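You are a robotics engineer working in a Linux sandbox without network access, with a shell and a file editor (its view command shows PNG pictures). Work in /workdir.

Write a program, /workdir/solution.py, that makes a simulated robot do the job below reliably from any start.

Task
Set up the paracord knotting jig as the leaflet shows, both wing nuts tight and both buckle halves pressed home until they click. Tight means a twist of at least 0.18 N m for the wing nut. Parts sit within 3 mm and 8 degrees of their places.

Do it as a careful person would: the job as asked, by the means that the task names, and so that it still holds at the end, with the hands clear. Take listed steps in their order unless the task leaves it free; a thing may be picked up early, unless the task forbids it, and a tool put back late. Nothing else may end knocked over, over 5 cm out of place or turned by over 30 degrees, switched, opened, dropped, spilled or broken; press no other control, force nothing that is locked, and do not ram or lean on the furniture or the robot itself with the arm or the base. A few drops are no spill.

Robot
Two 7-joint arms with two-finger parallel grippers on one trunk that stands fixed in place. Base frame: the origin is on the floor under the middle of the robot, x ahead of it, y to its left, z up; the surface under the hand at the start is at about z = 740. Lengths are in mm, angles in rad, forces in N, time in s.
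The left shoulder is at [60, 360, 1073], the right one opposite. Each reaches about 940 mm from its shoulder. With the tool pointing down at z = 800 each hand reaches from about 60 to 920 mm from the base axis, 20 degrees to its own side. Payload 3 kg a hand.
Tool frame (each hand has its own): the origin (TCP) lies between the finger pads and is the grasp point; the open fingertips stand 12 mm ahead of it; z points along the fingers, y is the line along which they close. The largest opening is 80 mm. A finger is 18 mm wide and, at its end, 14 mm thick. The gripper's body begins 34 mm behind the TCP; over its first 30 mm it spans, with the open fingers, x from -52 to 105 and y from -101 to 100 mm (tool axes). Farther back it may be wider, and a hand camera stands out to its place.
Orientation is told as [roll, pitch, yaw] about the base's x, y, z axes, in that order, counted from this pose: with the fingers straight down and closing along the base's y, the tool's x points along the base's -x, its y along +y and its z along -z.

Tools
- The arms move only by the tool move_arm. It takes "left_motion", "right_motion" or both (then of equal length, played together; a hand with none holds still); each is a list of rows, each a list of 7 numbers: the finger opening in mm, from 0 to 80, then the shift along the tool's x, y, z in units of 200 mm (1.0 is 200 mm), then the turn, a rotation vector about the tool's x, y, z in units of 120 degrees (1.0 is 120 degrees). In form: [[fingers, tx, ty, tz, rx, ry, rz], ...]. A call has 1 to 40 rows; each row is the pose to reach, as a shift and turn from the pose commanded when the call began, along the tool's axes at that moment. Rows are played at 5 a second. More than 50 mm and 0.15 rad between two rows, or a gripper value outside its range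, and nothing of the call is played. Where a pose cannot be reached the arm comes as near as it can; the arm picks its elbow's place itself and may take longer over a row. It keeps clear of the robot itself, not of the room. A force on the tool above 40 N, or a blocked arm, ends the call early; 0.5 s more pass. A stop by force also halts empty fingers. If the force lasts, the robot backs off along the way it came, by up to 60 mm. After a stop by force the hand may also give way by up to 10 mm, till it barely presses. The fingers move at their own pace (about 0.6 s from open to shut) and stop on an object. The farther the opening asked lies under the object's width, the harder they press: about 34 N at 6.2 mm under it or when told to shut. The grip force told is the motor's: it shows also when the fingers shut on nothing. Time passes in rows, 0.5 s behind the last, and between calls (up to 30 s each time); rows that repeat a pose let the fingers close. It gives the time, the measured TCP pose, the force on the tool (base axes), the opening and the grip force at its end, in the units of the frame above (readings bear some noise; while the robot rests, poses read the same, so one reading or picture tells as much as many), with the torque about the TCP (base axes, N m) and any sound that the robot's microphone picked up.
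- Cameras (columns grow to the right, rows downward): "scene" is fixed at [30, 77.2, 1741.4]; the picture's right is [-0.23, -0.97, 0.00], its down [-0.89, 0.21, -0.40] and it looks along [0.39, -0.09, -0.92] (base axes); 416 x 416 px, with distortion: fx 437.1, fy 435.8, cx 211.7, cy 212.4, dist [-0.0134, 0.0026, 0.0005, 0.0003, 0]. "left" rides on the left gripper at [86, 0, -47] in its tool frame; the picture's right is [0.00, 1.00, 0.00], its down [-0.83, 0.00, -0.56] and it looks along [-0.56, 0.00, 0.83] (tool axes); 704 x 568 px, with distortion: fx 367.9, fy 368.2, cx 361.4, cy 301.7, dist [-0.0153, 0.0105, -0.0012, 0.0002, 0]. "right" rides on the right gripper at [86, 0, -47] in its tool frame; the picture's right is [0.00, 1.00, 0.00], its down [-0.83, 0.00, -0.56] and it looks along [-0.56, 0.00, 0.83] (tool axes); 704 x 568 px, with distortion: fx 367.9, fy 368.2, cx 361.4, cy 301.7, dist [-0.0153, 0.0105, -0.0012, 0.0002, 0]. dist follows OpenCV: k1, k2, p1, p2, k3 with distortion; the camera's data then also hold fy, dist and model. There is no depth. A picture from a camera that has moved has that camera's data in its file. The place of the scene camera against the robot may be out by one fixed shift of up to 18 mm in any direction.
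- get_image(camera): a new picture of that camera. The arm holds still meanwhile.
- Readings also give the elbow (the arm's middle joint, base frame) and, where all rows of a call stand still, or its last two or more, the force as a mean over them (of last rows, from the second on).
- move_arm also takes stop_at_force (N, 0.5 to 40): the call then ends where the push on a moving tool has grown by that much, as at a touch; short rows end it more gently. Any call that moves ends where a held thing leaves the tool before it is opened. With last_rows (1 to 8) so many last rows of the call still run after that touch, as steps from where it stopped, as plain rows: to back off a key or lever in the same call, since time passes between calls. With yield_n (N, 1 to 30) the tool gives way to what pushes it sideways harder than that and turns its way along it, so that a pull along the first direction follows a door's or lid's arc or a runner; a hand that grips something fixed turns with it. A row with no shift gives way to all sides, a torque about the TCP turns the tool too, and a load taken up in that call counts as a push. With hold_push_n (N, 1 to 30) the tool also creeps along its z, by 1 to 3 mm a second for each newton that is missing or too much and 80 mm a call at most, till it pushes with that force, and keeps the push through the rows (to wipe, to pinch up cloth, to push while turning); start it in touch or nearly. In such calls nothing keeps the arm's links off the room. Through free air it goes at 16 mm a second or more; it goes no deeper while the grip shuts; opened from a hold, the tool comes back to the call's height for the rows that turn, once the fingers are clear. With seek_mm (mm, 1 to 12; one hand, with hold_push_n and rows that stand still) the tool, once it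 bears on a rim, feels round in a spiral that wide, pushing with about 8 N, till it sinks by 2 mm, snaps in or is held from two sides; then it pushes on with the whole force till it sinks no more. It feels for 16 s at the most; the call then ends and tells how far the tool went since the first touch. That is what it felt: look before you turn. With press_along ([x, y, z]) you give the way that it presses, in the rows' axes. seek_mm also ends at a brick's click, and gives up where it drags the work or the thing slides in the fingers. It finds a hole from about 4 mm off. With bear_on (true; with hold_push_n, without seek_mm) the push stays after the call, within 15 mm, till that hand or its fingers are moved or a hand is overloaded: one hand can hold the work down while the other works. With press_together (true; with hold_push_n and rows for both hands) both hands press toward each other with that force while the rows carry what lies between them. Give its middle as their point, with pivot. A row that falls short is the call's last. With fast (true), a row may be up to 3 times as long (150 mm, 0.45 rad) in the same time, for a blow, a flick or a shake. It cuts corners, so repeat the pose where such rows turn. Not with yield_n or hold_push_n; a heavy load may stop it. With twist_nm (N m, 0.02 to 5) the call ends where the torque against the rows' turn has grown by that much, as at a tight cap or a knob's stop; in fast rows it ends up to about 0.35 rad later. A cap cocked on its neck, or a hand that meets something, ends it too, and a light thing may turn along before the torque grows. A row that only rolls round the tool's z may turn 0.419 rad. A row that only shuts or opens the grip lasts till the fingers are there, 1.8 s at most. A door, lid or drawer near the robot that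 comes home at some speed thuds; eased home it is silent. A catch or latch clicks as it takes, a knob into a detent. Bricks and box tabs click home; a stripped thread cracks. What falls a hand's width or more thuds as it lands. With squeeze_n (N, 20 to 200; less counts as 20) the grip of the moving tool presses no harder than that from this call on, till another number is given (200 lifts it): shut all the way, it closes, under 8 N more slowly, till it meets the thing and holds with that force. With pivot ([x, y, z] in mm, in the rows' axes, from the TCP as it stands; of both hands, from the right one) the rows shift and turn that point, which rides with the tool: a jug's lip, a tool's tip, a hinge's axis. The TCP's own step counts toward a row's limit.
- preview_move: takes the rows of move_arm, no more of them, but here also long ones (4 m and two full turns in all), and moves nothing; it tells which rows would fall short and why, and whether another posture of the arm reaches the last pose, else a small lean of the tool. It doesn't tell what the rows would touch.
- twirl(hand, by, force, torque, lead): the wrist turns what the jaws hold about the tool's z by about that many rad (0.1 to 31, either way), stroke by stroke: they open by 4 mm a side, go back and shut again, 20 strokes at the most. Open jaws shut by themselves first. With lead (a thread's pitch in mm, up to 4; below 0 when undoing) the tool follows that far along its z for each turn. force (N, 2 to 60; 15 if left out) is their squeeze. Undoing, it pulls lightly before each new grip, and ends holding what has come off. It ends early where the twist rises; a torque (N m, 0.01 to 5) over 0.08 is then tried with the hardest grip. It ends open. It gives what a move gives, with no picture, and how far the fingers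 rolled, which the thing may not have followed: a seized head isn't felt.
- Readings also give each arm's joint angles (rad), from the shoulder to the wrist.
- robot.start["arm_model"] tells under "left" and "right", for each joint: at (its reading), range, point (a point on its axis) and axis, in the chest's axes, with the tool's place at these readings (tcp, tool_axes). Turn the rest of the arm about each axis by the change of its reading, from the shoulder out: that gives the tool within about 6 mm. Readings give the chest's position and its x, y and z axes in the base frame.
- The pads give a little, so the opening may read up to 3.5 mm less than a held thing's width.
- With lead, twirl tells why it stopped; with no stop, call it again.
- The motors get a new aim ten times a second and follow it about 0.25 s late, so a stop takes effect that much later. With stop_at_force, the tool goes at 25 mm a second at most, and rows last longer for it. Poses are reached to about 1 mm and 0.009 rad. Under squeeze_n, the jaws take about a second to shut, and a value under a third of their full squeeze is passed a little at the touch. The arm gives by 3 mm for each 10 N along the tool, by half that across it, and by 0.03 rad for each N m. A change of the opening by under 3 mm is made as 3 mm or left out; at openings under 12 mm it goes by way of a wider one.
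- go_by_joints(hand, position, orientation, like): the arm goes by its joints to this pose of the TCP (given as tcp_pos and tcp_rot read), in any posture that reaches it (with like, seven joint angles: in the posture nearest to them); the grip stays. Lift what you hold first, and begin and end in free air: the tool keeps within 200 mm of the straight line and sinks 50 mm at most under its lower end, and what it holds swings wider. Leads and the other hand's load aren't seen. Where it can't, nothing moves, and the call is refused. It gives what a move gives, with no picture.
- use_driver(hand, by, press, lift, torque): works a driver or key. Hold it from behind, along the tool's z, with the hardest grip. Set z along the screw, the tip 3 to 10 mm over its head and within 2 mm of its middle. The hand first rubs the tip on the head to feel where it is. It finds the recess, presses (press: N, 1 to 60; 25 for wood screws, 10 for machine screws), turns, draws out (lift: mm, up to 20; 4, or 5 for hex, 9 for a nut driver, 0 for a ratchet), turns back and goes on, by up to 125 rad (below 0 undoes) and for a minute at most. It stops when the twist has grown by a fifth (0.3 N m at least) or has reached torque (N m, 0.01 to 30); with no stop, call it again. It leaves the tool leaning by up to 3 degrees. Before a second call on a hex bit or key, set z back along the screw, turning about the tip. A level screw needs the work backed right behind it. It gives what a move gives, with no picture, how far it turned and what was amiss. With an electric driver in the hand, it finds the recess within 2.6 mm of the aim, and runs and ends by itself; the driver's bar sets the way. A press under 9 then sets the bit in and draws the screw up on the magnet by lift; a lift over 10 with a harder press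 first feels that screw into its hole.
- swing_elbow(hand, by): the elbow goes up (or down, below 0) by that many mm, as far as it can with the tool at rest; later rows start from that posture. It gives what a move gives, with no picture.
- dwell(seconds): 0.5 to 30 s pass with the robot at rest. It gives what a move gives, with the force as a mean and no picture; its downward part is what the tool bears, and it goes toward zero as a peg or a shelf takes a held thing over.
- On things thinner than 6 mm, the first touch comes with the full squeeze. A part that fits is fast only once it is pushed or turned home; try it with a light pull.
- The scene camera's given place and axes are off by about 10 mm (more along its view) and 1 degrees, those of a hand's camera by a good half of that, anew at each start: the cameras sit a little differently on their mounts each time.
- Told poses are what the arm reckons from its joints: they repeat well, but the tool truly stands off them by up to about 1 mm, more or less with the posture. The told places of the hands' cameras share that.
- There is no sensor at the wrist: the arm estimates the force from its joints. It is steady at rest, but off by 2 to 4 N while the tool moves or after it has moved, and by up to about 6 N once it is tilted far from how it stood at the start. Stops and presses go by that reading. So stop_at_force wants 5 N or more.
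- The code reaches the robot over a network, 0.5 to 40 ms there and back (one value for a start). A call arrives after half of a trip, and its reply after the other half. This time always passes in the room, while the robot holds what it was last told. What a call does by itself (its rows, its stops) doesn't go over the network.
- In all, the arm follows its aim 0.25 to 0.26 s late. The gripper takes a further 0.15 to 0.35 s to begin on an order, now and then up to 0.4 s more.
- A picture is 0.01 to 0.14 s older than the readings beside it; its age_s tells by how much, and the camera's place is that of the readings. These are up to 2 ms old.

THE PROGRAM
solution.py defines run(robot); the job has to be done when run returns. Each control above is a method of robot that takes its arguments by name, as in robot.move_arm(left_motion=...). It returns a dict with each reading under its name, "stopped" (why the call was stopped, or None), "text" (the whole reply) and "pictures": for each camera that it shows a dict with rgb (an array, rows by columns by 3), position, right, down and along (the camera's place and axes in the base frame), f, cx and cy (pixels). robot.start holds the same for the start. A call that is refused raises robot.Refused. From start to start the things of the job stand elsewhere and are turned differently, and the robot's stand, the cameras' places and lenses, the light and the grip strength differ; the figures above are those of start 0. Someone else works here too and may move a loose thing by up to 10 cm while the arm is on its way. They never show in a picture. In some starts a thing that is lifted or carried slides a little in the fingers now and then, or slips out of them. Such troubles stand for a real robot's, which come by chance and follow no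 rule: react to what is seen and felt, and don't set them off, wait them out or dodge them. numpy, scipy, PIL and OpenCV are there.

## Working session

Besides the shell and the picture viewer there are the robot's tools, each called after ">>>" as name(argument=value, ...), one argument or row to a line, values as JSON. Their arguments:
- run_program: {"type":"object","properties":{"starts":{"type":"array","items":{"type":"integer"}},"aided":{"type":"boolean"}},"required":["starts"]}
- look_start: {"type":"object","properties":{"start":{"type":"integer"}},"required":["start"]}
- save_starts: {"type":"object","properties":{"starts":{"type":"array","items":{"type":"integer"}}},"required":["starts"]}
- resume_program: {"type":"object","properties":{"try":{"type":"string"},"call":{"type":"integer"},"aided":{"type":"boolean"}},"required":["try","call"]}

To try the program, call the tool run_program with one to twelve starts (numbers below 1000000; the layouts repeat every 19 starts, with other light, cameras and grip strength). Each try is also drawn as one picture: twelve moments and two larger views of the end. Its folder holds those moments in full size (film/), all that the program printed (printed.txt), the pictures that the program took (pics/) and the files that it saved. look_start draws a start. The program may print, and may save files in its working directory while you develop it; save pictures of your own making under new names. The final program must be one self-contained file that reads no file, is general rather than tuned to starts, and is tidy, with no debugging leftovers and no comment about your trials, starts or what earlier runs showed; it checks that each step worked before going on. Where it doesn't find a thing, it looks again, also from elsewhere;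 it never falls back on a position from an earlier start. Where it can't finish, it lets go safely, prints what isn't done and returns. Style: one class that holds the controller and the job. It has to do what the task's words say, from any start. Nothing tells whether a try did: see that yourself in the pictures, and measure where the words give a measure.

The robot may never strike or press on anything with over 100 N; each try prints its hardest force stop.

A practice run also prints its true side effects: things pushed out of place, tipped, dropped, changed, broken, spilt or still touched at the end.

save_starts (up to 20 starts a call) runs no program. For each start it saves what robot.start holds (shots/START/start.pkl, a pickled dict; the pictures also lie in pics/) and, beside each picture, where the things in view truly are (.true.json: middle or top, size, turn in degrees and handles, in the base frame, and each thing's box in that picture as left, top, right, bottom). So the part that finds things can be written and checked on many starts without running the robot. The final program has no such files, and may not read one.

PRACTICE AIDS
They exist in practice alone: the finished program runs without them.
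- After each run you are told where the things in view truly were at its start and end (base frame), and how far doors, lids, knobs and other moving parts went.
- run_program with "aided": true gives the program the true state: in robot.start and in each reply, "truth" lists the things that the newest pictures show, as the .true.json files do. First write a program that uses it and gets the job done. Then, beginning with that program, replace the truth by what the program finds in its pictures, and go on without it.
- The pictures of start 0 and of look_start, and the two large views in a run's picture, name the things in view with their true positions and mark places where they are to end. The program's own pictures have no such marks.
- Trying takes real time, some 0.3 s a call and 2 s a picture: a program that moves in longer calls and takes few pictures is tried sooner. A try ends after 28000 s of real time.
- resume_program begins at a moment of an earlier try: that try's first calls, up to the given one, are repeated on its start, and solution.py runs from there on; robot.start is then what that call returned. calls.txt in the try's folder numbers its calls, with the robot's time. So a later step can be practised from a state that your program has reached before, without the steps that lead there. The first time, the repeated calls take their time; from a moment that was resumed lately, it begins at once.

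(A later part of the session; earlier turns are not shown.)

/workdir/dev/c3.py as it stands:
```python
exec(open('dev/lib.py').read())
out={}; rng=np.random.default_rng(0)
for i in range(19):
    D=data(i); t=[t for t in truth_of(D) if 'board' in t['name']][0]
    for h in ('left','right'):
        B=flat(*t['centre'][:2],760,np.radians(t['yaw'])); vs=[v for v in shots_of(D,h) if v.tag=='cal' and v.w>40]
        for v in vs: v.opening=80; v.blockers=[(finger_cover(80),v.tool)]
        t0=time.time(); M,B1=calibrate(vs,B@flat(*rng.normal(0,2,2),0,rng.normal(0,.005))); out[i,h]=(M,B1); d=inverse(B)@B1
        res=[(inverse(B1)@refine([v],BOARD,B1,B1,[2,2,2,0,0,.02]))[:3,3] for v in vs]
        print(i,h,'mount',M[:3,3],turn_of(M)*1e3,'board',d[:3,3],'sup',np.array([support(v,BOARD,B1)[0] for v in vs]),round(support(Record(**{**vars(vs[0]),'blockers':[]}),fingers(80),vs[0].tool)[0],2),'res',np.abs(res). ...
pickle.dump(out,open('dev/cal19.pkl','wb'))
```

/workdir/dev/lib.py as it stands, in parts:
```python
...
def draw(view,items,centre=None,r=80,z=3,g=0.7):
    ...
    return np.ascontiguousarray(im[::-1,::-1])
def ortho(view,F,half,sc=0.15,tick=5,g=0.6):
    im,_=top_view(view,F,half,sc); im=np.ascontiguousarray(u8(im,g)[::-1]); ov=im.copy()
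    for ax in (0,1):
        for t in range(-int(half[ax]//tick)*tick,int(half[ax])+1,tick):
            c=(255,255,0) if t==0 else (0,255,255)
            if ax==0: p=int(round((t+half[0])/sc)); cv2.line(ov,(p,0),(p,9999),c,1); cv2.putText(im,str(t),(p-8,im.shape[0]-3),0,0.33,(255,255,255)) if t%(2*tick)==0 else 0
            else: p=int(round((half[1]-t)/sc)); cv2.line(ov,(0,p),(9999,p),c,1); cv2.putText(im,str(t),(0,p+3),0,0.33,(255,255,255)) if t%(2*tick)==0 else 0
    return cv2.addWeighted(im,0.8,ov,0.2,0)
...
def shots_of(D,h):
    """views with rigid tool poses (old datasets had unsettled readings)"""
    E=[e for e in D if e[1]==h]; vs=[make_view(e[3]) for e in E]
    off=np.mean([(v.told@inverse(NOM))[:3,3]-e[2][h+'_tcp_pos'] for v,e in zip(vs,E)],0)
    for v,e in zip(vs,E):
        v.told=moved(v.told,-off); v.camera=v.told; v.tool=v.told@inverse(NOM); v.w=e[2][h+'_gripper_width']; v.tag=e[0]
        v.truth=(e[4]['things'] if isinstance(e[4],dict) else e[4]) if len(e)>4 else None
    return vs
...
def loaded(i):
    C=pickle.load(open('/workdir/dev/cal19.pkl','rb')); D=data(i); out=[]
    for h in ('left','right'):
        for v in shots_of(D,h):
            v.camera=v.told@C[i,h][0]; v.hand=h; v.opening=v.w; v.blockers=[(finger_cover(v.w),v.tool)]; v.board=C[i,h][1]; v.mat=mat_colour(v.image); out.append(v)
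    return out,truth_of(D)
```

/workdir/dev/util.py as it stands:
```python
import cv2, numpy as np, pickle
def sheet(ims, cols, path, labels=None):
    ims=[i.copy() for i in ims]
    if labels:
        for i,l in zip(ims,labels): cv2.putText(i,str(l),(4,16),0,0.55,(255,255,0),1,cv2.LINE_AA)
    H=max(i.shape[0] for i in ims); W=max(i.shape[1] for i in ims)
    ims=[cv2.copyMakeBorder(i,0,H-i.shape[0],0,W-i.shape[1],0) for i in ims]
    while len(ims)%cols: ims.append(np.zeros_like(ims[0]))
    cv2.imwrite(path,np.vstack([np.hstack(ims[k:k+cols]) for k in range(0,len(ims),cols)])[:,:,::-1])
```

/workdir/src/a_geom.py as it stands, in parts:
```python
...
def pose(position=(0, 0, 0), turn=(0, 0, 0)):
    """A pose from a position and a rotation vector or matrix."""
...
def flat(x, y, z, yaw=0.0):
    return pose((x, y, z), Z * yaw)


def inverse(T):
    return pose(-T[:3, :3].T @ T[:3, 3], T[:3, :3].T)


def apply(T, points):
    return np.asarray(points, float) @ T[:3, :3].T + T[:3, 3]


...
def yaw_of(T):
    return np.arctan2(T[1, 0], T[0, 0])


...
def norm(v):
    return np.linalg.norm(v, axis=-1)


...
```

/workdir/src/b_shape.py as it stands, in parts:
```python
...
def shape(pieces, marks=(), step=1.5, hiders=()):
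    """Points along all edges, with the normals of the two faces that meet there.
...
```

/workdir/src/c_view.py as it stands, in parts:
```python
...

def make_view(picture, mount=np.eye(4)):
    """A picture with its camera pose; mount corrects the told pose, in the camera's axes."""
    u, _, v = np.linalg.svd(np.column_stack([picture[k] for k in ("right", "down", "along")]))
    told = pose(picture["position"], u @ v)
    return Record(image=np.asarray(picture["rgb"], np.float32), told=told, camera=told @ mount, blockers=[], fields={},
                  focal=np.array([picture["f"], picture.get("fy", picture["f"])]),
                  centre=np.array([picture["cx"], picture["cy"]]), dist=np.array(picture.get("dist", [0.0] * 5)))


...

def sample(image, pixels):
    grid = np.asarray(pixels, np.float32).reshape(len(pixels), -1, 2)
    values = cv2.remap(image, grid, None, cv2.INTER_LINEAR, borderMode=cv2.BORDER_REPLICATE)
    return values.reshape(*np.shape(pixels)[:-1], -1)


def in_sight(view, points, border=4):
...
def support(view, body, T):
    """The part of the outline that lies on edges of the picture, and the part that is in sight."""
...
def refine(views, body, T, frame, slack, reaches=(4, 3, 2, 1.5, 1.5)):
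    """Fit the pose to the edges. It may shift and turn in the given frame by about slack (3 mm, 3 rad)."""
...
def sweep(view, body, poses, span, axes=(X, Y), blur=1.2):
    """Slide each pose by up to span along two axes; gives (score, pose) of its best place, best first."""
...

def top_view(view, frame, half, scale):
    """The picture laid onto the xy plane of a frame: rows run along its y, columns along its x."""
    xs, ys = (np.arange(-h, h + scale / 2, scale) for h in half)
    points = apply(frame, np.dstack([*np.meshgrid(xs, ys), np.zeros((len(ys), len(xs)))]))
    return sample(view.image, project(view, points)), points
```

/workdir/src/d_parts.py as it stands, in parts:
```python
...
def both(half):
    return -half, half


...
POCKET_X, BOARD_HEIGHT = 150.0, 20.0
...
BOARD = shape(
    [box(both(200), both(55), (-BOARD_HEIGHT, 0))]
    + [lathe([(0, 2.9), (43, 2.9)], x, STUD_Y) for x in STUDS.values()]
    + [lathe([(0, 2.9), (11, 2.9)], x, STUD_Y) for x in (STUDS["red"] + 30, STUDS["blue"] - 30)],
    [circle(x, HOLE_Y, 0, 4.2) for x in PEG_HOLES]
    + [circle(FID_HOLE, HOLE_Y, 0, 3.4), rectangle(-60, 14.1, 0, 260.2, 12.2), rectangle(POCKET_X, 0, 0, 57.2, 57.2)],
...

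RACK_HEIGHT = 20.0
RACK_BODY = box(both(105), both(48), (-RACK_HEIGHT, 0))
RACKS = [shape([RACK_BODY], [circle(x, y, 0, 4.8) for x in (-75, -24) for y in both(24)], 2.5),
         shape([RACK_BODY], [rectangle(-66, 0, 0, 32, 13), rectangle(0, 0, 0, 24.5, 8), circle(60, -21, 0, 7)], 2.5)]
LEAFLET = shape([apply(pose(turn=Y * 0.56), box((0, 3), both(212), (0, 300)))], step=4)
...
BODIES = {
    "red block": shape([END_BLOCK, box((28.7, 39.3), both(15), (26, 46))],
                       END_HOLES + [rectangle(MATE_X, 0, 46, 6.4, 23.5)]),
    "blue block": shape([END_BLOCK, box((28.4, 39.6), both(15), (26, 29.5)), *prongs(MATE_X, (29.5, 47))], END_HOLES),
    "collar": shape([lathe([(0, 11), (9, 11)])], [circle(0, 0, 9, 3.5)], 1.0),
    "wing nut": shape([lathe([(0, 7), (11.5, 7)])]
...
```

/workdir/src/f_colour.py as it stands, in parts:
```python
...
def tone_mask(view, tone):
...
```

View /workdir/dev/v/a.png

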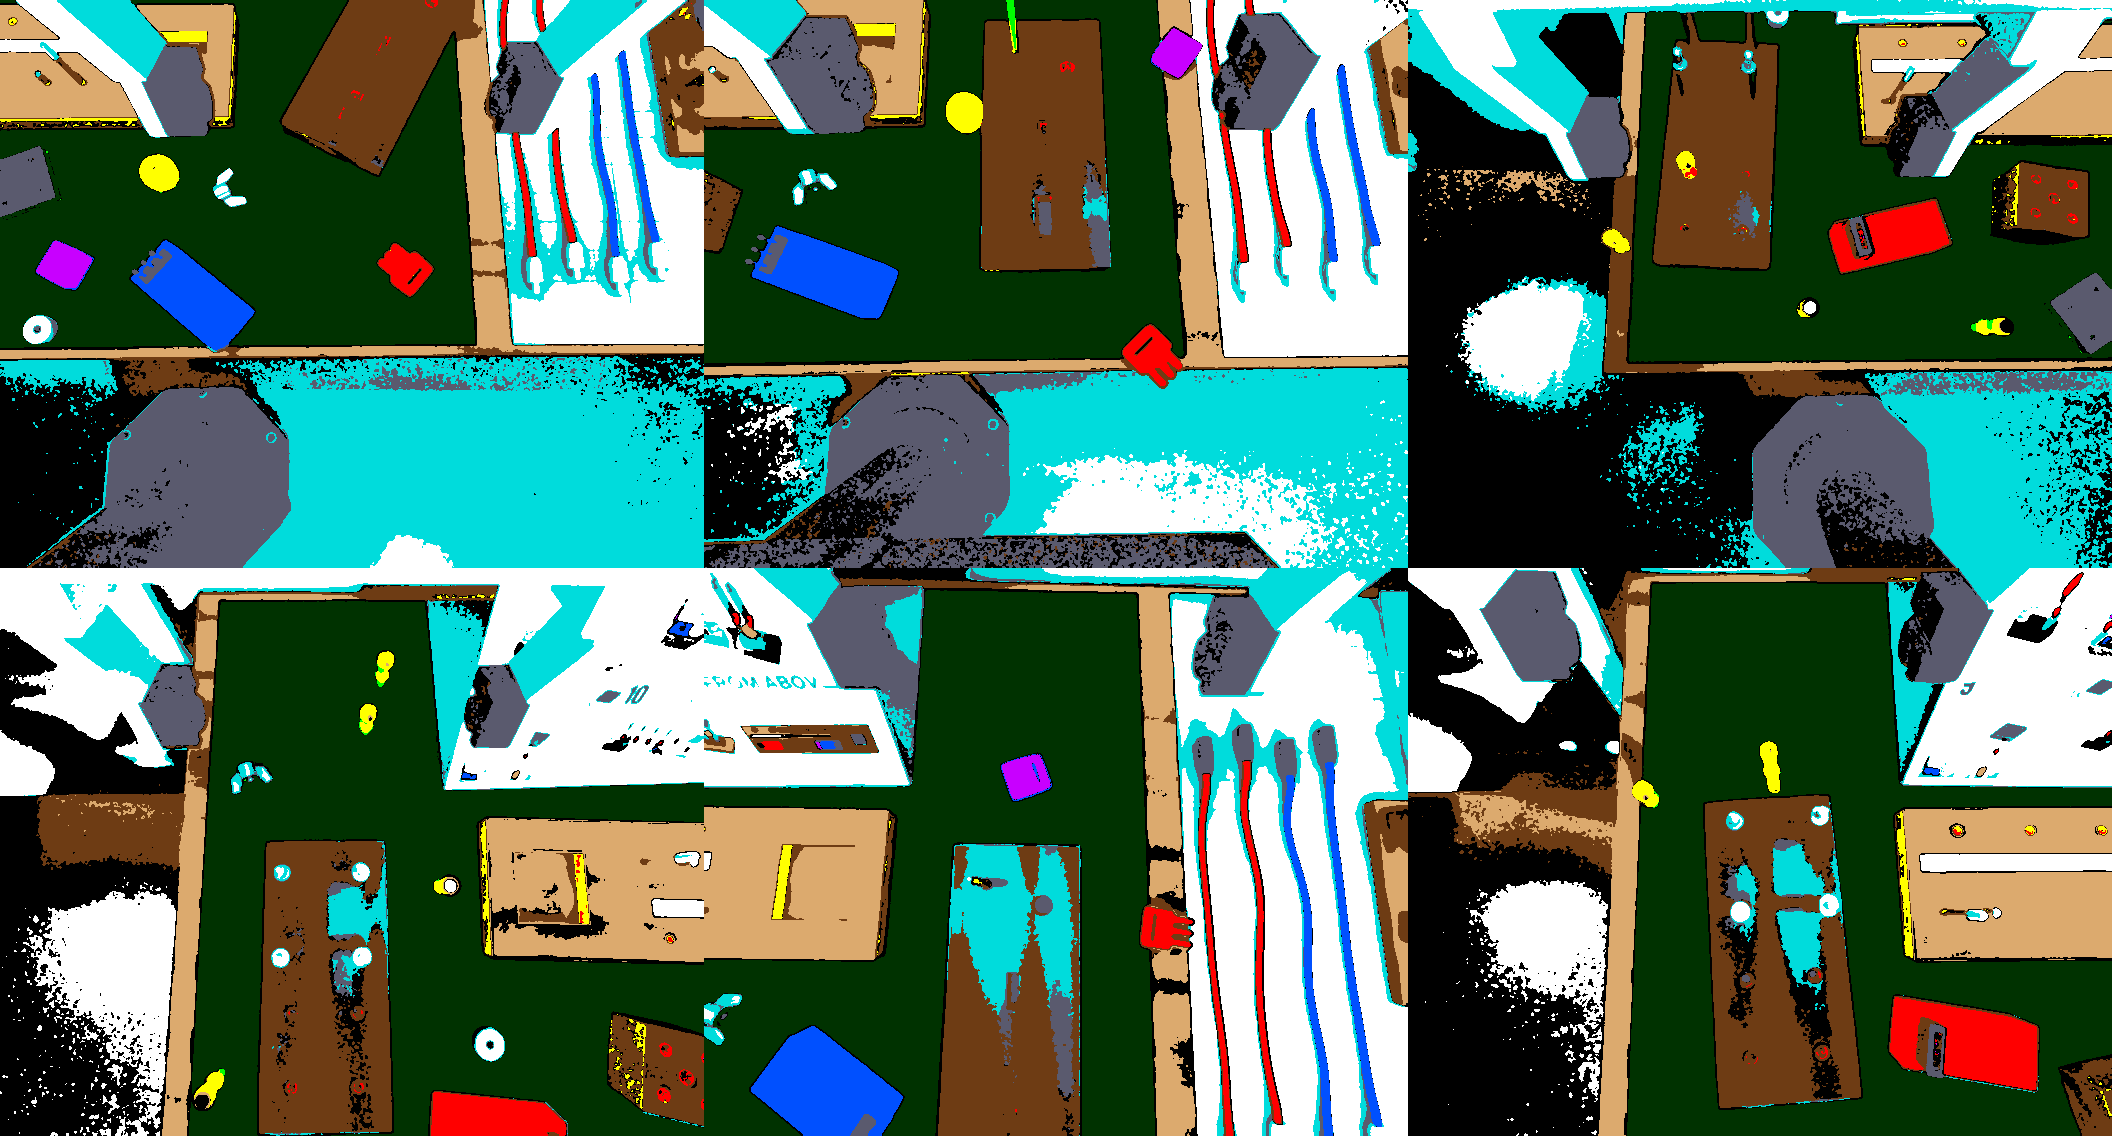

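```bash
cd /workdir && python - <<'E'
s=open('/workdir/src/c_view.py').read()
a=s.index("def make_view"); b=s.index("def sample(")
s=s[:a]+'''def told_pose(picture):
    u, _, v = np.linalg.svd(np.column_stack([picture[key] for key in ("right", "down", "along")]))
    return pose(picture["position"], u @ v)


def make_view(picture, told, mount=np.eye(4)):
    """A picture freed of distortion, with its camera's pose; mount corrects the told pose."""
    rgb = np.asarray(picture["rgb"], np.float32)
    lens = np.array([[picture["f"], 0, picture["cx"]], [0, picture.get("fy", picture["f"]), picture["cy"]], [0, 0, 1]])
    maps = cv2.initUndistortRectifyMap(lens, np.array(picture.get("dist", [0.0] * 5)), None, lens, rgb.shape[1::-1], 5)
    image = cv2.remap(rgb, *maps, cv2.INTER_CUBIC, borderMode=cv2.BORDER_REPLICATE).clip(0, 255)
    return Record(image=image, told=told, camera=told @ mount, lens=lens, focal=lens.diagonal()[:2],
                  blockers=[], fields={})


def project(view, points):
    local = apply(inverse(view.camera), points)
    return local[..., :2] / np.maximum(local[..., 2:], 1.0) * view.focal + view.lens[:2, 2]


'''+s[b:]
a=s.index("def top_view")
s=s[:a]
open('/workdir/src/c_view.py','w').write(s)
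s=open('/workdir/dev/lib.py').read()
s=s.replace("vs=[make_view(e[3]) for e in E]","vs=[make_view(e[3],told_pose(e[3])) for e in E]")
s=s.replace("def ortho(",'''def top_view(view, frame, half, scale):
    xs, ys = (np.arange(-h, h + scale / 2, scale) for h in half)
    points = apply(frame, np.dstack([*np.meshgrid(xs, ys), np.zeros((len(ys), len(xs)))]))
    return sample(view.image, project(view, points)), points
def ortho(''')
open('/workdir/dev/lib.py','w').write(s)
E
cat >> src/d_parts.py <<'E'
def rest(body, turn, period):
    """A way to lie: the part's pose over its middle on the ground, its extent and the turn that repeats it."""
    corners = apply(pose(turn=turn), np.vstack(body.pieces))
    low, high = corners.min(0), corners.max(0)
    return Record(pose=pose([*-(low + high)[:2] / 2, -low[2]], turn), size=high - low, period=period,
                  upright=not np.any(turn))


def make_kind(name, count, tone, period, lies=False, seat=0.0):
    """Seat is how deep the part stands in a rack."""
    body = BODIES[name]
    rests = [rest(body, Z * 0, period)] + [rest(body, Y * np.pi / 2, 2 * np.pi)] * lies
    core = np.vstack([0.55 * piece[::1 + len(piece) // 9] + 0.45 * piece.mean(0) for piece in body.pieces])
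    return Record(name=name, count=count, tone=tone, body=body, rests=rests, period=period, seat=seat, core=core)


KINDS = {kind.name: kind for kind in [
    make_kind("red block", 1, "red", 2 * np.pi),
    make_kind("blue block", 1, "blue", 2 * np.pi),
    make_kind("collar", 2, "white", 0),
    make_kind("wing nut", 2, "steel", np.pi, True),
    make_kind("orange buckle", 1, "red", np.pi, True, 15),
    make_kind("purple buckle", 1, "purple", np.pi, True, 15),
    make_kind("rod block", 1, "dark wood", np.pi / 2),
    make_kind("ball", 1, "yellow", 0),
    make_kind("rod", 4, "steel", 0, True, 15),
    make_kind("spacer", 1, "black", np.pi / 2),
    make_kind("peg", 4, "yellow", 0, True, 15),
    make_kind("fid", 1, "green", 0, True, 15),
]}


E
cat > src/g_find.py <<'E'
# ---------------------------------------------------------------- finding things

def clear_mask(view):
    """Where nothing that is known blocks the view."""
    mask = np.ones(view.image.shape[:2], np.float32)
    for body, T in view.blockers:
        for piece in body.pieces:
            pixels = project(view, apply(T, piece)).clip(-3000, 3000).astype(np.int32)
            cv2.fillConvexPoly(mask, cv2.convexHull(pixels), 0.0)
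    mask[[0, -1]] = mask[:, [0, -1]] = 0
    return mask


def make_grid(low, high, step):
    xs, ys = (np.arange(a, b, step) for a, b in zip(low, high))
    return Record(places=np.dstack(np.meshgrid(xs, ys)), step=step, size=(len(xs), len(ys)))


def tone_map(views, tone, grid, z):
    """For each grid place at level z: the share of the views that show the tone there, and if any shows it."""
    votes, seen = np.zeros((2, *grid.size[::-1]), np.float32)
    for view in views:
        if view.fields.get("blockers") != len(view.blockers):
            view.fields.update(blockers=len(view.blockers), clear=clear_mask(view))
        back = inverse(view.camera)
        warp = view.lens @ np.column_stack([back[:3, :2] * grid.step, apply(back, [*grid.places[0, 0], z])])
        depth = apply(back, np.dstack([grid.places, np.full(votes.shape, z)]))[..., 2] if warp[2, :2].any() else 1
        shown, clear = (cv2.warpPerspective(mask, warp, grid.size, flags=cv2.INTER_LINEAR | cv2.WARP_INVERSE_MAP)
                        for mask in (tone_mask(view, tone), view.fields["clear"]))
        votes += shown * clear * (depth > 0)
        seen += clear * (depth > 0)
    return votes / np.maximum(seen, 0.5), seen > 0.5


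def patch_filter(size, band, yaw, step):
    """Weighs a turned rectangle against the band around it."""
    reach = int((norm(np.array(size)) / 2 + band) / step) + 1
    x, y = np.meshgrid(*[np.arange(-reach, reach + 1) * step] * 2)
    out = np.maximum(abs(x * np.cos(yaw) + y * np.sin(yaw)) - size[0] / 2, abs(y * np.cos(yaw) - x * np.sin(yaw)) - size[1] / 2)
    inner, outer = out <= 0, (out > 0) & (out <= band)
    return (inner / inner.sum() - outer / outer.sum()).astype(np.float32)


def find_patches(share, grid, size, band, yaws, count, allowed=1.0):
    """The best places (score, x, y, yaw) for a rectangle of one tone, each at least its width from the others."""
    scores = np.array([cv2.filter2D(share, -1, patch_filter(size, band, yaw, grid.step), borderType=0) for yaw in yaws])
    best, found = scores.max(0) * allowed, []
    for _ in range(count):
        at = np.unravel_index(best.argmax(), best.shape)
        found.append((best[at], *grid.places[at], yaws[scores[:, at[0], at[1]].argmax()]))
        best[norm(grid.places - grid.places[at]) < max(min(size), 12)] = 0
    return found


def backing(views, body, T):
    """How well the edges of all views bear out the pose."""
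    hits, shares = np.array([support(view, body, T) for view in views]).T
    return (hits * shares).sum() / max(shares.sum(), 0.8)


def find_slabs(views, bodies, tone, grid, z, size):
    """The board or the racks: for each body its best pose and that pose's backing."""
    share, seen = tone_map(views, tone, grid, z)
    patches = find_patches(np.where(seen, share, 0.4).astype(np.float32), grid, size, 14, np.arange(45) * np.pi / 45, 3)
    results = []
    for body in bodies:
        fits = []
        for _, x, y, yaw in patches:
            view = max(views, key=lambda v: support(v, body, flat(x, y, z, yaw))[1])
            for turn in (0, np.pi):
                tries = sweep(view, body, [flat(x, y, z, yaw + turn + d) for d in np.arange(-3, 4) * 0.02], 14, blur=1.5)
                fits += [refine(views, body, T, T, [4, 4, 0, 0, 0, 0.03]) for _, T in tries[:1]]
        results.append(max([(backing(views, body, T), T) for T in fits], key=lambda r: r[0], default=(0, None)))
    return results


def inside(T, half, places):
    """Which places lie over the rectangle with this pose and half size."""
    return (abs((places[..., :2] - T[:2, 3]) @ T[:2, :2]) < half).all(-1)


def likeness(views, kind, T):
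    """How much the views show a part of this kind at this pose: by its edges and by its colour."""
    points, shown, seen = apply(T, kind.core), 0.0, 0
    for view in views:
        visible = points[in_sight(view, points)]
        if len(visible):
            shown += sample(tone_mask(view, kind.tone), project(view, visible)).sum()
            seen += len(visible)
    return backing(views, kind.body, T) * min(1.0, 0.3 + 2 * shown / max(seen, 1))


def lay(views, kind, way, x, y, z, yaws, span):
    """The best fit of a part that lies this way near the place."""
    poses = [flat(x, y, z, yaw) @ way.pose for yaw in yaws]
    views = [v for v in views if in_sight(v, apply(poses[0], kind.core)).mean() > 0.3]
    best = Record(kind=kind, score=0.0, pose=poses[0], way=way)
    ranked = sorted(views, key=lambda v: norm(v.camera[:3, 3] - (x, y, z)) / in_sight(v, apply(poses[0], kind.core)).mean() ** 2)
    for view in ranked[:2]:
        for _, T in sweep(view, kind.body, poses, span)[:2]:
            middle = pose(apply(T, kind.core).mean(0))
            T = refine(views, kind.body, T, middle, [3, 3, 0.3, 0, 0, 0.1 * (way.period > 0)], (3, 2, 1.5, 1.5))
            score = likeness(views, kind, T)
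            if score > best.score:
                best.score, best.pose = score, T
    return best


def find_parts(views, kind, grid, table, slabs):
    """Candidates for parts of one kind, on the table or on the slabs (pose, half size, has seats)."""
    found = []
    for way in kind.rests:
        levels = [(table, ~np.any([inside(T, half, grid.places) for T, half, _ in slabs], axis=0))]
        levels += [(T[2, 3] - kind.seat * (seats and way.upright), inside(T, half, grid.places)) for T, half, seats in slabs]
        spots = []
        for z in {round(z) for z, _ in levels}:
            allowed = np.any([where for level, where in levels if round(level) == z], axis=0)
            share = np.mean([tone_map(views, kind.tone, grid, z + way.size[2] * f)[0] for f in (0.6, 0.9)], axis=0)
            yaws = np.arange(0, min(way.period, np.pi), np.pi / 12) if way.period else [0.0]
            patches = find_patches(share, grid, way.size[:2] * 0.9, 7, yaws, kind.count + 2, allowed)
            spots += [(*patch, z) for patch in patches]
        for score, x, y, yaw, z in sorted(spots, reverse=True)[:kind.count + 2]:
            if score > 0.08:
                yaws = yaw + np.arange(0, way.period, np.pi / 18) if way.period else [0.0]
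                found.append(lay(views, kind, way, x, y, z, yaws, 7))
                found[-1].patch = score
    return found


E
cat > dev/f1.py <<'E'
exec(open('dev/lib.py').read())
def scene(i):
    vs,tr=loaded(i)
    for v in vs:
        if v.mat is None: v.mat=next(u.mat for u in vs if u.hand==v.hand and u.mat is not None)
    return vs,tr
if __name__=='__main__':
  out={}
  for i in range(19):
    vs,tr=scene(i); t0=time.time(); B=vs[0].board
    ov=[v for v in vs if v.tag=='over']; (s,T),=find_slabs(ov,[BOARD],'light wood',make_grid((150,-600),(1000,600),4),760,(400,110))
    t1=time.time(); sv=[v for v in vs if v.tag in('over','survey')]
    R=find_slabs(sv,RACKS,'dark wood',make_grid(B[:2,3]-(330,520),B[:2,3]+(260,520),4),760,(210,96))
    t2=time.time(); g=make_grid(B[:2,3]+(20,-400),B[:2,3]+(260,400),3); sh,seen=tone_map(sv+[v for v in vs if v.tag=='cal'],'white',g,742)
    al=[v for v in vs if v.tag!='over']
    tries=sweep(al[0],LEAFLET,[flat(B[0,3]+85,B[1,3],740,d) for d in (0,)],40)
    print(i,'board',round(s,2),(inverse(B)@T)[:2,3],round(yaw_of(inverse(B)@T),3),'racks',[(round(s,2),(T[:2,3]-B[:2,3]).round().tolist(),round(yaw_of(T),2)) for s,T in R],round(t1-t0,1),round(t2-t1,1))
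    out[i]=[T for s,T in R]
  pickle.dump(out,open('dev/racks.pkl','wb'))
E
python dev/c3.py > /dev/null; python dev/f1.py | sed 's/np.float64//g'
```

```text
0 board 0.78 [ 0.33 -0.62] 0.002 racks [((0.71), [-48.0, 302.0], (0.08)), ((0.64), [9.0, -338.0], (-0.07))] 1.4 1.7
1 board 0.76 [-0.   -0.85] 0.0 racks [((0.74), [-66.0, 275.0], (-0.0)), ((0.57), [-66.0, 275.0], (3.14))] 1.4 1.9
2 board 0.77 [ 0.22 -0.24] 0.0 racks [((0.68), [-76.0, 300.0], (0.0)), ((0.71), [-87.0, -329.0], (-0.17))] 1.2 1.5
3 board 0.78 [ 0.4 -0.4] -0.001 racks [((0.7), [-68.0, 277.0], (0.07)), ((0.68), [12.0, -335.0], (-0.47))] 1.2 1.5
4 board 0.68 [-0.87 -0.33] -0.003 racks [((0.7), [48.0, -268.0], (-3.1)), ((0.75), [48.0, -268.0], (0.04))] 1.5 1.9
5 board 0.73 [ 0.3  -0.64] 0.001 racks [((0.75), [-76.0, 300.0], (0.0)), ((0.67), [-130.0, -286.0], (-0.03))] 1.5 1.8
6 board 0.65 [-0.03 -0.86] -0.003 racks [((0.68), [-75.0, 300.0], (-0.0)), ((0.57), [-76.0, -300.0], (0.0))] 1.1 1.5
7 board 0.66 [-0.3 -1. ] 0.0 racks [((0.71), [-76.0, 300.0], (0.0)), ((0.63), [-76.0, -300.0], (0.0))] 1.3 1.6
8 board 0.62 [ 0.78 -0.35] -0.002 racks [((0.71), [-75.0, 299.0], (-0.0)), ((0.62), [-85.0, -295.0], (-0.02))] 1.3 1.7
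9 board 0.82 [ 0.21 -0.48] 0.0 racks [((0.69), [-41.0, 296.0], (0.06)), ((0.7), [-54.0, -270.0], (0.01))] 1.4 1.5
10 board 0.71 [ 0.13 -0.37] -0.0 racks [((0.73), [-70.0, 340.0], (-0.1)), ((0.69), [-83.0, -319.0], (0.12))] 1.3 1.6
11 board 0.67 [-0.08 -0.06] 0.001 racks [((0.72), [-70.0, 316.0], (-0.08)), ((0.68), [-75.0, -300.0], (0.0))] 1.2 1.3
12 board 0.76 [-0.07 -1.08] 0.001 racks [((0.71), [-64.0, 328.0], (-0.06)), ((0.69), [-75.0, -300.0], (0.0))] 1.2 1.7
13 board 0.69 [-0.28 -0.32] 0.0 racks [((0.75), [-76.0, 300.0], (-0.0)), ((0.64), [-87.0, -278.0], (-0.09))] 1.4 1.6
14 board 0.75 [-0.4   0.12] -0.002 racks [((0.75), [-63.0, 330.0], (0.0)), ((0.75), [-75.0, -314.0], (0.14))] 1.3 1.6
15 board 0.73 [-0.54  0.53] -0.001 racks [((0.77), [-32.0, 334.0], (0.01)), ((0.68), [-61.0, -265.0], (0.0))] 1.3 1.8
16 board 0.76 [ 0.77 -1.36] 0.001 racks [((0.69), [-82.0, 275.0], (-0.03)), ((0.64), [-86.0, -320.0], (0.03))] 1.2 1.8
17 board 0.76 [ 0.21 -1.1 ] 0.001 racks [((0.72), [-52.0, 284.0], (-0.12)), ((0.7), [-3.0, -286.0], (0.15))] 1.4 1.5
18 board 0.58 [ 0.55 -0.66] 0.001 racks [((0.69), [-76.0, 299.0], (0.0)), ((0.66), [-76.0, -300.0], (0.0))] 1.3 1.6
```

```bash
cd /workdir && python - <<'E'
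s=open('/workdir/src/d_parts.py').read()
a=s.index("RACK_HEIGHT"); b=s.index("LEAFLET")
s=s[:a]+"RACK = shape([box(both(105), both(48), (-BOARD_HEIGHT, 0))], step=2.5)\n"+s[b:]
open('/workdir/src/d_parts.py','w').write(s)
s=open('/workdir/src/g_find.py').read()
a=s.index("def find_slabs"); b=s.index("def inside")
s=s[:a]+'''def find_slabs(views, body, tone, grid, z, size):
    """The board or the racks: (backing, pose) of the likeliest places, best first."""
    share, seen = tone_map(views, tone, grid, z)
    share = np.where(seen, share, 0.4).astype(np.float32)
    results = []
    for _, x, y, yaw in find_patches(share, grid, size, 14, np.arange(45) * np.pi / 45, 3):
        view = max(views, key=lambda v: support(v, body, flat(x, y, z, yaw))[1])
        fits = []
        for turn in (0, np.pi):
            tries = sweep(view, body, [flat(x, y, z, yaw + turn + d) for d in np.arange(-3, 4) * 0.02], 14, blur=1.5)
            fits += [refine(views, body, T, T, [4, 4, 0, 0, 0, 0.03]) for _, T in tries[:1]]
        results += sorted([(backing(views, body, T), T) for T in fits], key=lambda r: -r[0])[:1]
    return sorted(results, key=lambda r: -r[0])


def find_leaflet(views, grid, z):
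    """The leaflet's pose, from the foot of its white sheet."""
    share, _ = tone_map(views, "white", grid, z)
    (_, x, y, yaw), = find_patches(share, grid, (50, 424), 12, np.arange(-10, 11) * 0.02, 1)
    T = flat(x, y, z, yaw) @ pose((-25, 0, 0))
    return refine(views, LEAFLET, T, T, [5, 8, 0, 0, 0, 0.02], (8, 6, 4, 3, 2))


'''+s[b:]
open('/workdir/src/g_find.py','w').write(s)
s=open('/workdir/dev/f1.py').read()
s=s[:s.index("if __name__")]+'''if __name__=='__main__':
  out={}; ims=[]
  for i in range(19):
    vs,tr=scene(i); t0=time.time(); B=vs[0].board
    sv=[v for v in vs if v.tag in('over','survey')]
    R=find_slabs(sv,RACK,'dark wood',make_grid(B[:2,3]-(330,520),B[:2,3]+(260,520),4),760,(210,96))
    Lf=find_leaflet(vs,make_grid(B[:2,3]+(40,-400),B[:2,3]+(300,400),3),740)
    print(i,'racks',[(round(s,2),(T[:2,3]-B[:2,3]).round().tolist(),round(yaw_of(T),2)) for s,T in R],'leaf',(Lf[:2,3]-B[:2,3]).round(),round(yaw_of(Lf),3),round(backing(vs,LEAFLET,Lf),2))
    out[i]=([T for s,T in R[:2]],Lf)
    if i in(0,14): ims+=[draw(v,[(LEAFLET,Lf)],None,z=1) for v in (vs[2],vs[8],vs[-1])]
  pickle.dump(out,open('dev/racks.pkl','wb')); sheet(ims,3,'dev/v/a.png')
'''
open('/workdir/dev/f1.py','w').write(s)
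E
python dev/f1.py | sed 's/np.float64//g'
```

```text
0 racks [((0.71), [-48.0, 302.0], (-3.06)), ((0.65), [9.0, -338.0], (3.07)), ((0.31), [101.0, -345.0], (-0.08))] leaf [ 87. -15.] 0.003 0.42
1 racks [((0.74), [-66.0, 275.0], (-0.0)), ((0.46), [-152.0, 275.0], (-0.0)), ((0.18), [-104.0, -346.0], (0.46))] leaf [ 74. -28.] -0.002 0.41
2 racks [((0.72), [-87.0, -329.0], (-0.17)), ((0.68), [-75.0, 300.0], (-0.0)), ((0.39), [-161.0, 300.0], (-0.0))] leaf [252.  59.] 0.023 0.1
3 racks [((0.7), [-68.0, 277.0], (-3.07)), ((0.65), [12.0, -335.0], (-0.47)), ((0.25), [85.0, -372.0], (2.67))] leaf [87. -7.] -0.004 0.35
4 racks [((0.76), [48.0, -268.0], (-3.1)), ((0.6), [-75.0, 301.0], (0.0)), ((0.34), [150.0, -264.0], (0.05))] leaf [80. 70.] 0.018 0.43
5 racks [((0.74), [-75.0, 300.0], (0.0)), ((0.66), [-130.0, -286.0], (3.12)), ((0.41), [-161.0, 300.0], (0.0))] leaf [81. 27.] -0.009 0.47
6 racks [((0.68), [-75.0, 300.0], (3.14)), ((0.59), [-76.0, -300.0], (-3.14)), ((0.37), [-161.0, 300.0], (-0.0))] leaf [ 79. -16.] 0.021 0.45
7 racks [((0.71), [-76.0, 300.0], (-3.14)), ((0.63), [-76.0, -300.0], (-3.14)), ((0.06), [57.0, 457.0], (2.99))] leaf [86. -7.] 0.0 0.37
8 racks [((0.71), [-75.0, 299.0], (-0.0)), ((0.63), [-85.0, -295.0], (-0.02)), ((0.4), [-161.0, 300.0], (3.14))] leaf [85. 37.] 0.013 0.4
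9 racks [((0.69), [-41.0, 297.0], (0.06)), ((0.69), [-54.0, -270.0], (-3.13)), ((0.35), [48.0, 302.0], (-3.08))] leaf [ 77. -31.] -0.013 0.47
10 racks [((0.73), [-70.0, 340.0], (-0.1)), ((0.7), [-83.0, -319.0], (0.12)), ((0.43), [-153.0, 349.0], (3.04))] leaf [ 88. -73.] -0.02 0.34
11 racks [((0.71), [-70.0, 316.0], (-0.08)), ((0.67), [-75.0, -300.0], (3.14)), ((0.42), [-155.0, 323.0], (-0.08))] leaf [82. -6.] 0.01 0.39
12 racks [((0.72), [-64.0, 328.0], (-0.06)), ((0.7), [-75.0, -300.0], (0.0)), ((0.43), [18.0, 323.0], (3.08))] leaf [79.  1.] 0.008 0.43
13 racks [((0.75), [-76.0, 300.0], (3.14)), ((0.64), [-87.0, -278.0], (3.05)), ((0.42), [-161.0, 300.0], (3.14))] leaf [ 87. -30.] 0.0 0.43
14 racks [((0.76), [-75.0, -314.0], (0.14)), ((0.75), [-63.0, 330.0], (-3.14)), ((0.43), [-147.0, 330.0], (3.14))] leaf [100.  13.] 0.026 0.38
15 racks [((0.79), [-32.0, 334.0], (-3.13)), ((0.68), [-61.0, -265.0], (-0.0)), ((0.12), [-58.0, 157.0], (-0.05))] leaf [98. 51.] -0.013 0.57
16 racks [((0.69), [-82.0, 275.0], (3.11)), ((0.64), [-86.0, -320.0], (-3.11)), ((0.04), [78.0, 450.0], (-0.97))] leaf [ 87. -16.] -0.002 0.47
17 racks [((0.72), [-52.0, 284.0], (-0.12)), ((0.69), [-4.0, -286.0], (-2.99)), ((0.31), [78.0, -274.0], (-2.99))] leaf [89. 11.] -0.003 0.51
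18 racks [((0.69), [-76.0, 299.0], (0.0)), ((0.66), [-76.0, -300.0], (0.0)), ((0.42), [-161.0, 299.0], (0.0))] leaf [84. -8.] -0.038 0.42
```

View /workdir/dev/v/a.png

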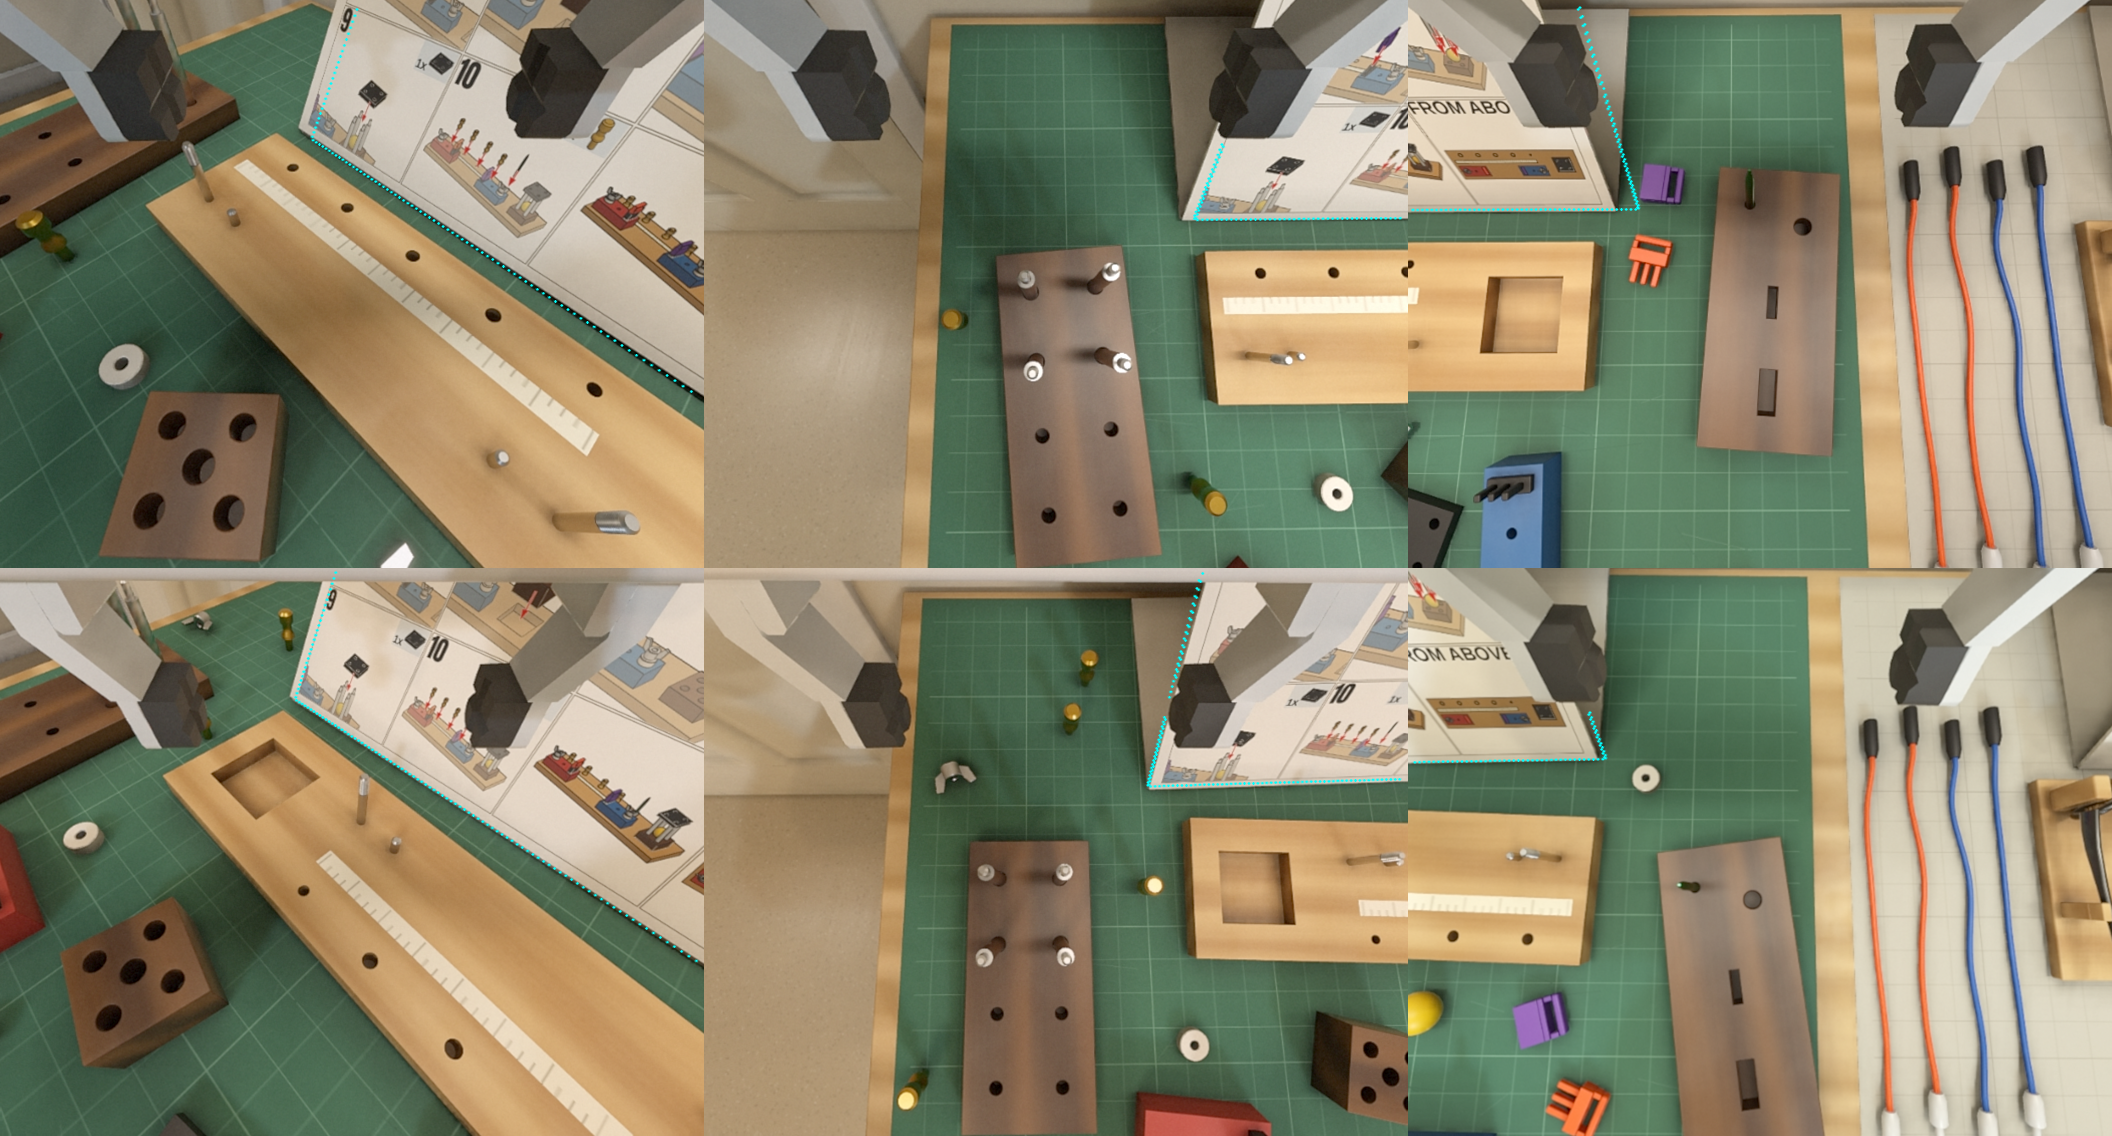

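```bash
cd /workdir && python - <<'E'
s=open('/workdir/src/g_find.py').read()
s=s.replace('''        best[norm(grid.places - grid.places[at]) < max(min(size), 12)] = 0
''','''        best[inside(flat(*found[-1][1:3], 0, found[-1][3]), np.maximum(size, 13) * 0.9, grid.places)] = 0
''')
a=s.index("def inside"); b=s.index("def likeness"); ins=s[a:b]; s=s[:a]+s[b:]
s=s.replace("def patch_filter",ins+"def patch_filter")
s=s.replace('''    share = np.where(seen, share, 0.4).astype(np.float32)
''','''    share = np.where(seen, (share + 1 - tone_map(views, "mat", grid, z)[0]) / 2, 0.4).astype(np.float32)
''').replace("np.arange(45) * np.pi / 45, 3)","np.arange(45) * np.pi / 45, 4)")
s=s.replace('''    """The leaflet's pose, from the foot of its white sheet."""
    share, _ = tone_map(views, "white", grid, z)
    (_, x, y, yaw), = find_patches(share, grid, (50, 424), 12, np.arange(-10, 11) * 0.02, 1)
    T = flat(x, y, z, yaw) @ pose((-25, 0, 0))
''','''    """The leaflet's pose, from the part of the mat that its stand covers."""
    covered = (tone_map(views, "mat", grid, z)[0] < 0.1).astype(np.float32)
    (_, x, y, yaw), = find_patches(covered, grid, (100, 424), 12, np.arange(-10, 11) * 0.02, 1)
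    T = flat(x, y, z, yaw) @ pose((-50, 0, 0))
''')
open('/workdir/src/g_find.py','w').write(s)
E
sed -i 's/for s,T in R\],.leaf/for s,T in R[:3]],'"'"'leaf/' dev/f1.py; python dev/f1.py | sed 's/np.float64//g'
```

```text
0 racks [((0.71), [-48.0, 302.0], (-3.06)), ((0.65), [9.0, -338.0], (3.07)), ((0.28), [-295.0, -270.0], (-1.57))] leaf [87.  1.] 0.003 0.48
1 racks [((0.74), [-66.0, 275.0], (-0.0)), ((0.6), [-102.0, -351.0], (-2.74)), ((0.35), [-6.0, 95.0], (1.56))] leaf [ 74. -10.] -0.001 0.46
2 racks [((0.72), [-87.0, -329.0], (2.97)), ((0.68), [-75.0, 300.0], (-0.0)), ((0.3), [-295.0, 241.0], (-1.57))] leaf [ 80. -15.] 0.029 0.48
3 racks [((0.7), [-68.0, 277.0], (-3.07)), ((0.65), [12.0, -335.0], (-0.47)), ((0.31), [-295.0, 283.0], (-1.57))] leaf [87. -1.] -0.002 0.44
4 racks [((0.76), [48.0, -268.0], (-3.1)), ((0.6), [-75.0, 301.0], (0.0)), ((0.37), [156.0, -452.0], (3.14))] leaf [80. 70.] 0.018 0.43
5 racks [((0.74), [-75.0, 300.0], (0.0)), ((0.66), [-130.0, -286.0], (3.12)), ((0.37), [-295.0, 68.0], (-1.57))] leaf [81. 27.] -0.009 0.47
6 racks [((0.68), [-75.0, 300.0], (3.14)), ((0.59), [-76.0, -300.0], (0.0)), ((0.12), [-299.0, 264.0], (1.57))] leaf [196.   5.] 0.001 0.08
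7 racks [((0.71), [-76.0, 300.0], (-3.14)), ((0.63), [-76.0, -300.0], (0.0)), ((0.37), [-295.0, 254.0], (1.57))] leaf [86.  0.] -0.0 0.39
8 racks [((0.71), [-75.0, 299.0], (3.14)), ((0.63), [-85.0, -295.0], (-0.02)), ((0.2), [-292.0, -2.0], (1.57))] leaf [85. 44.] 0.012 0.42
9 racks [((0.69), [-41.0, 297.0], (0.06)), ((0.69), [-54.0, -270.0], (-3.13)), ((0.36), [-295.0, 163.0], (-1.57))] leaf [ 78. -17.] -0.014 0.52
10 racks [((0.73), [-70.0, 340.0], (-0.1)), ((0.7), [-83.0, -319.0], (0.12)), ((0.32), [-295.0, 177.0], (-1.57))] leaf [ 88. -54.] -0.02 0.4
11 racks [((0.71), [-70.0, 316.0], (-0.08)), ((0.67), [-75.0, -300.0], (-0.0)), ((0.3), [-295.0, -236.0], (1.57))] leaf [82.  2.] 0.009 0.43
12 racks [((0.72), [-64.0, 328.0], (-0.06)), ((0.7), [-75.0, -300.0], (0.0)), ((0.33), [-295.0, -122.0], (-1.57))] leaf [79.  6.] 0.008 0.43
13 racks [((0.75), [-76.0, 300.0], (3.14)), ((0.64), [-87.0, -278.0], (3.05)), ((0.38), [-7.0, -95.0], (1.57))] leaf [ 87. -20.] 0.0 0.46
14 racks [((0.76), [-75.0, -314.0], (0.14)), ((0.75), [-63.0, 330.0], (-3.14)), ((0.27), [18.0, 483.0], (-3.14))] leaf [99. 16.] 0.026 0.4
15 racks [((0.79), [-32.0, 334.0], (-3.13)), ((0.68), [-61.0, -265.0], (3.14)), ((0.13), [-58.0, 153.0], (3.13))] leaf [98. 57.] -0.013 0.57
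16 racks [((0.69), [-82.0, 275.0], (-0.03)), ((0.64), [-86.0, -320.0], (0.04)), ((0.3), [-38.0, 152.0], (-0.01))] leaf [87.  1.] -0.002 0.49
17 racks [((0.72), [-52.0, 284.0], (-0.12)), ((0.69), [-4.0, -286.0], (-2.99)), ((0.2), [-292.0, 193.0], (-1.57))] leaf [89. 11.] -0.003 0.51
18 racks [((0.69), [-76.0, 299.0], (0.0)), ((0.66), [-76.0, -300.0], (-3.14)), ((0.19), [-293.0, -263.0], (-1.57))] leaf [84. -8.] -0.038 0.42
```

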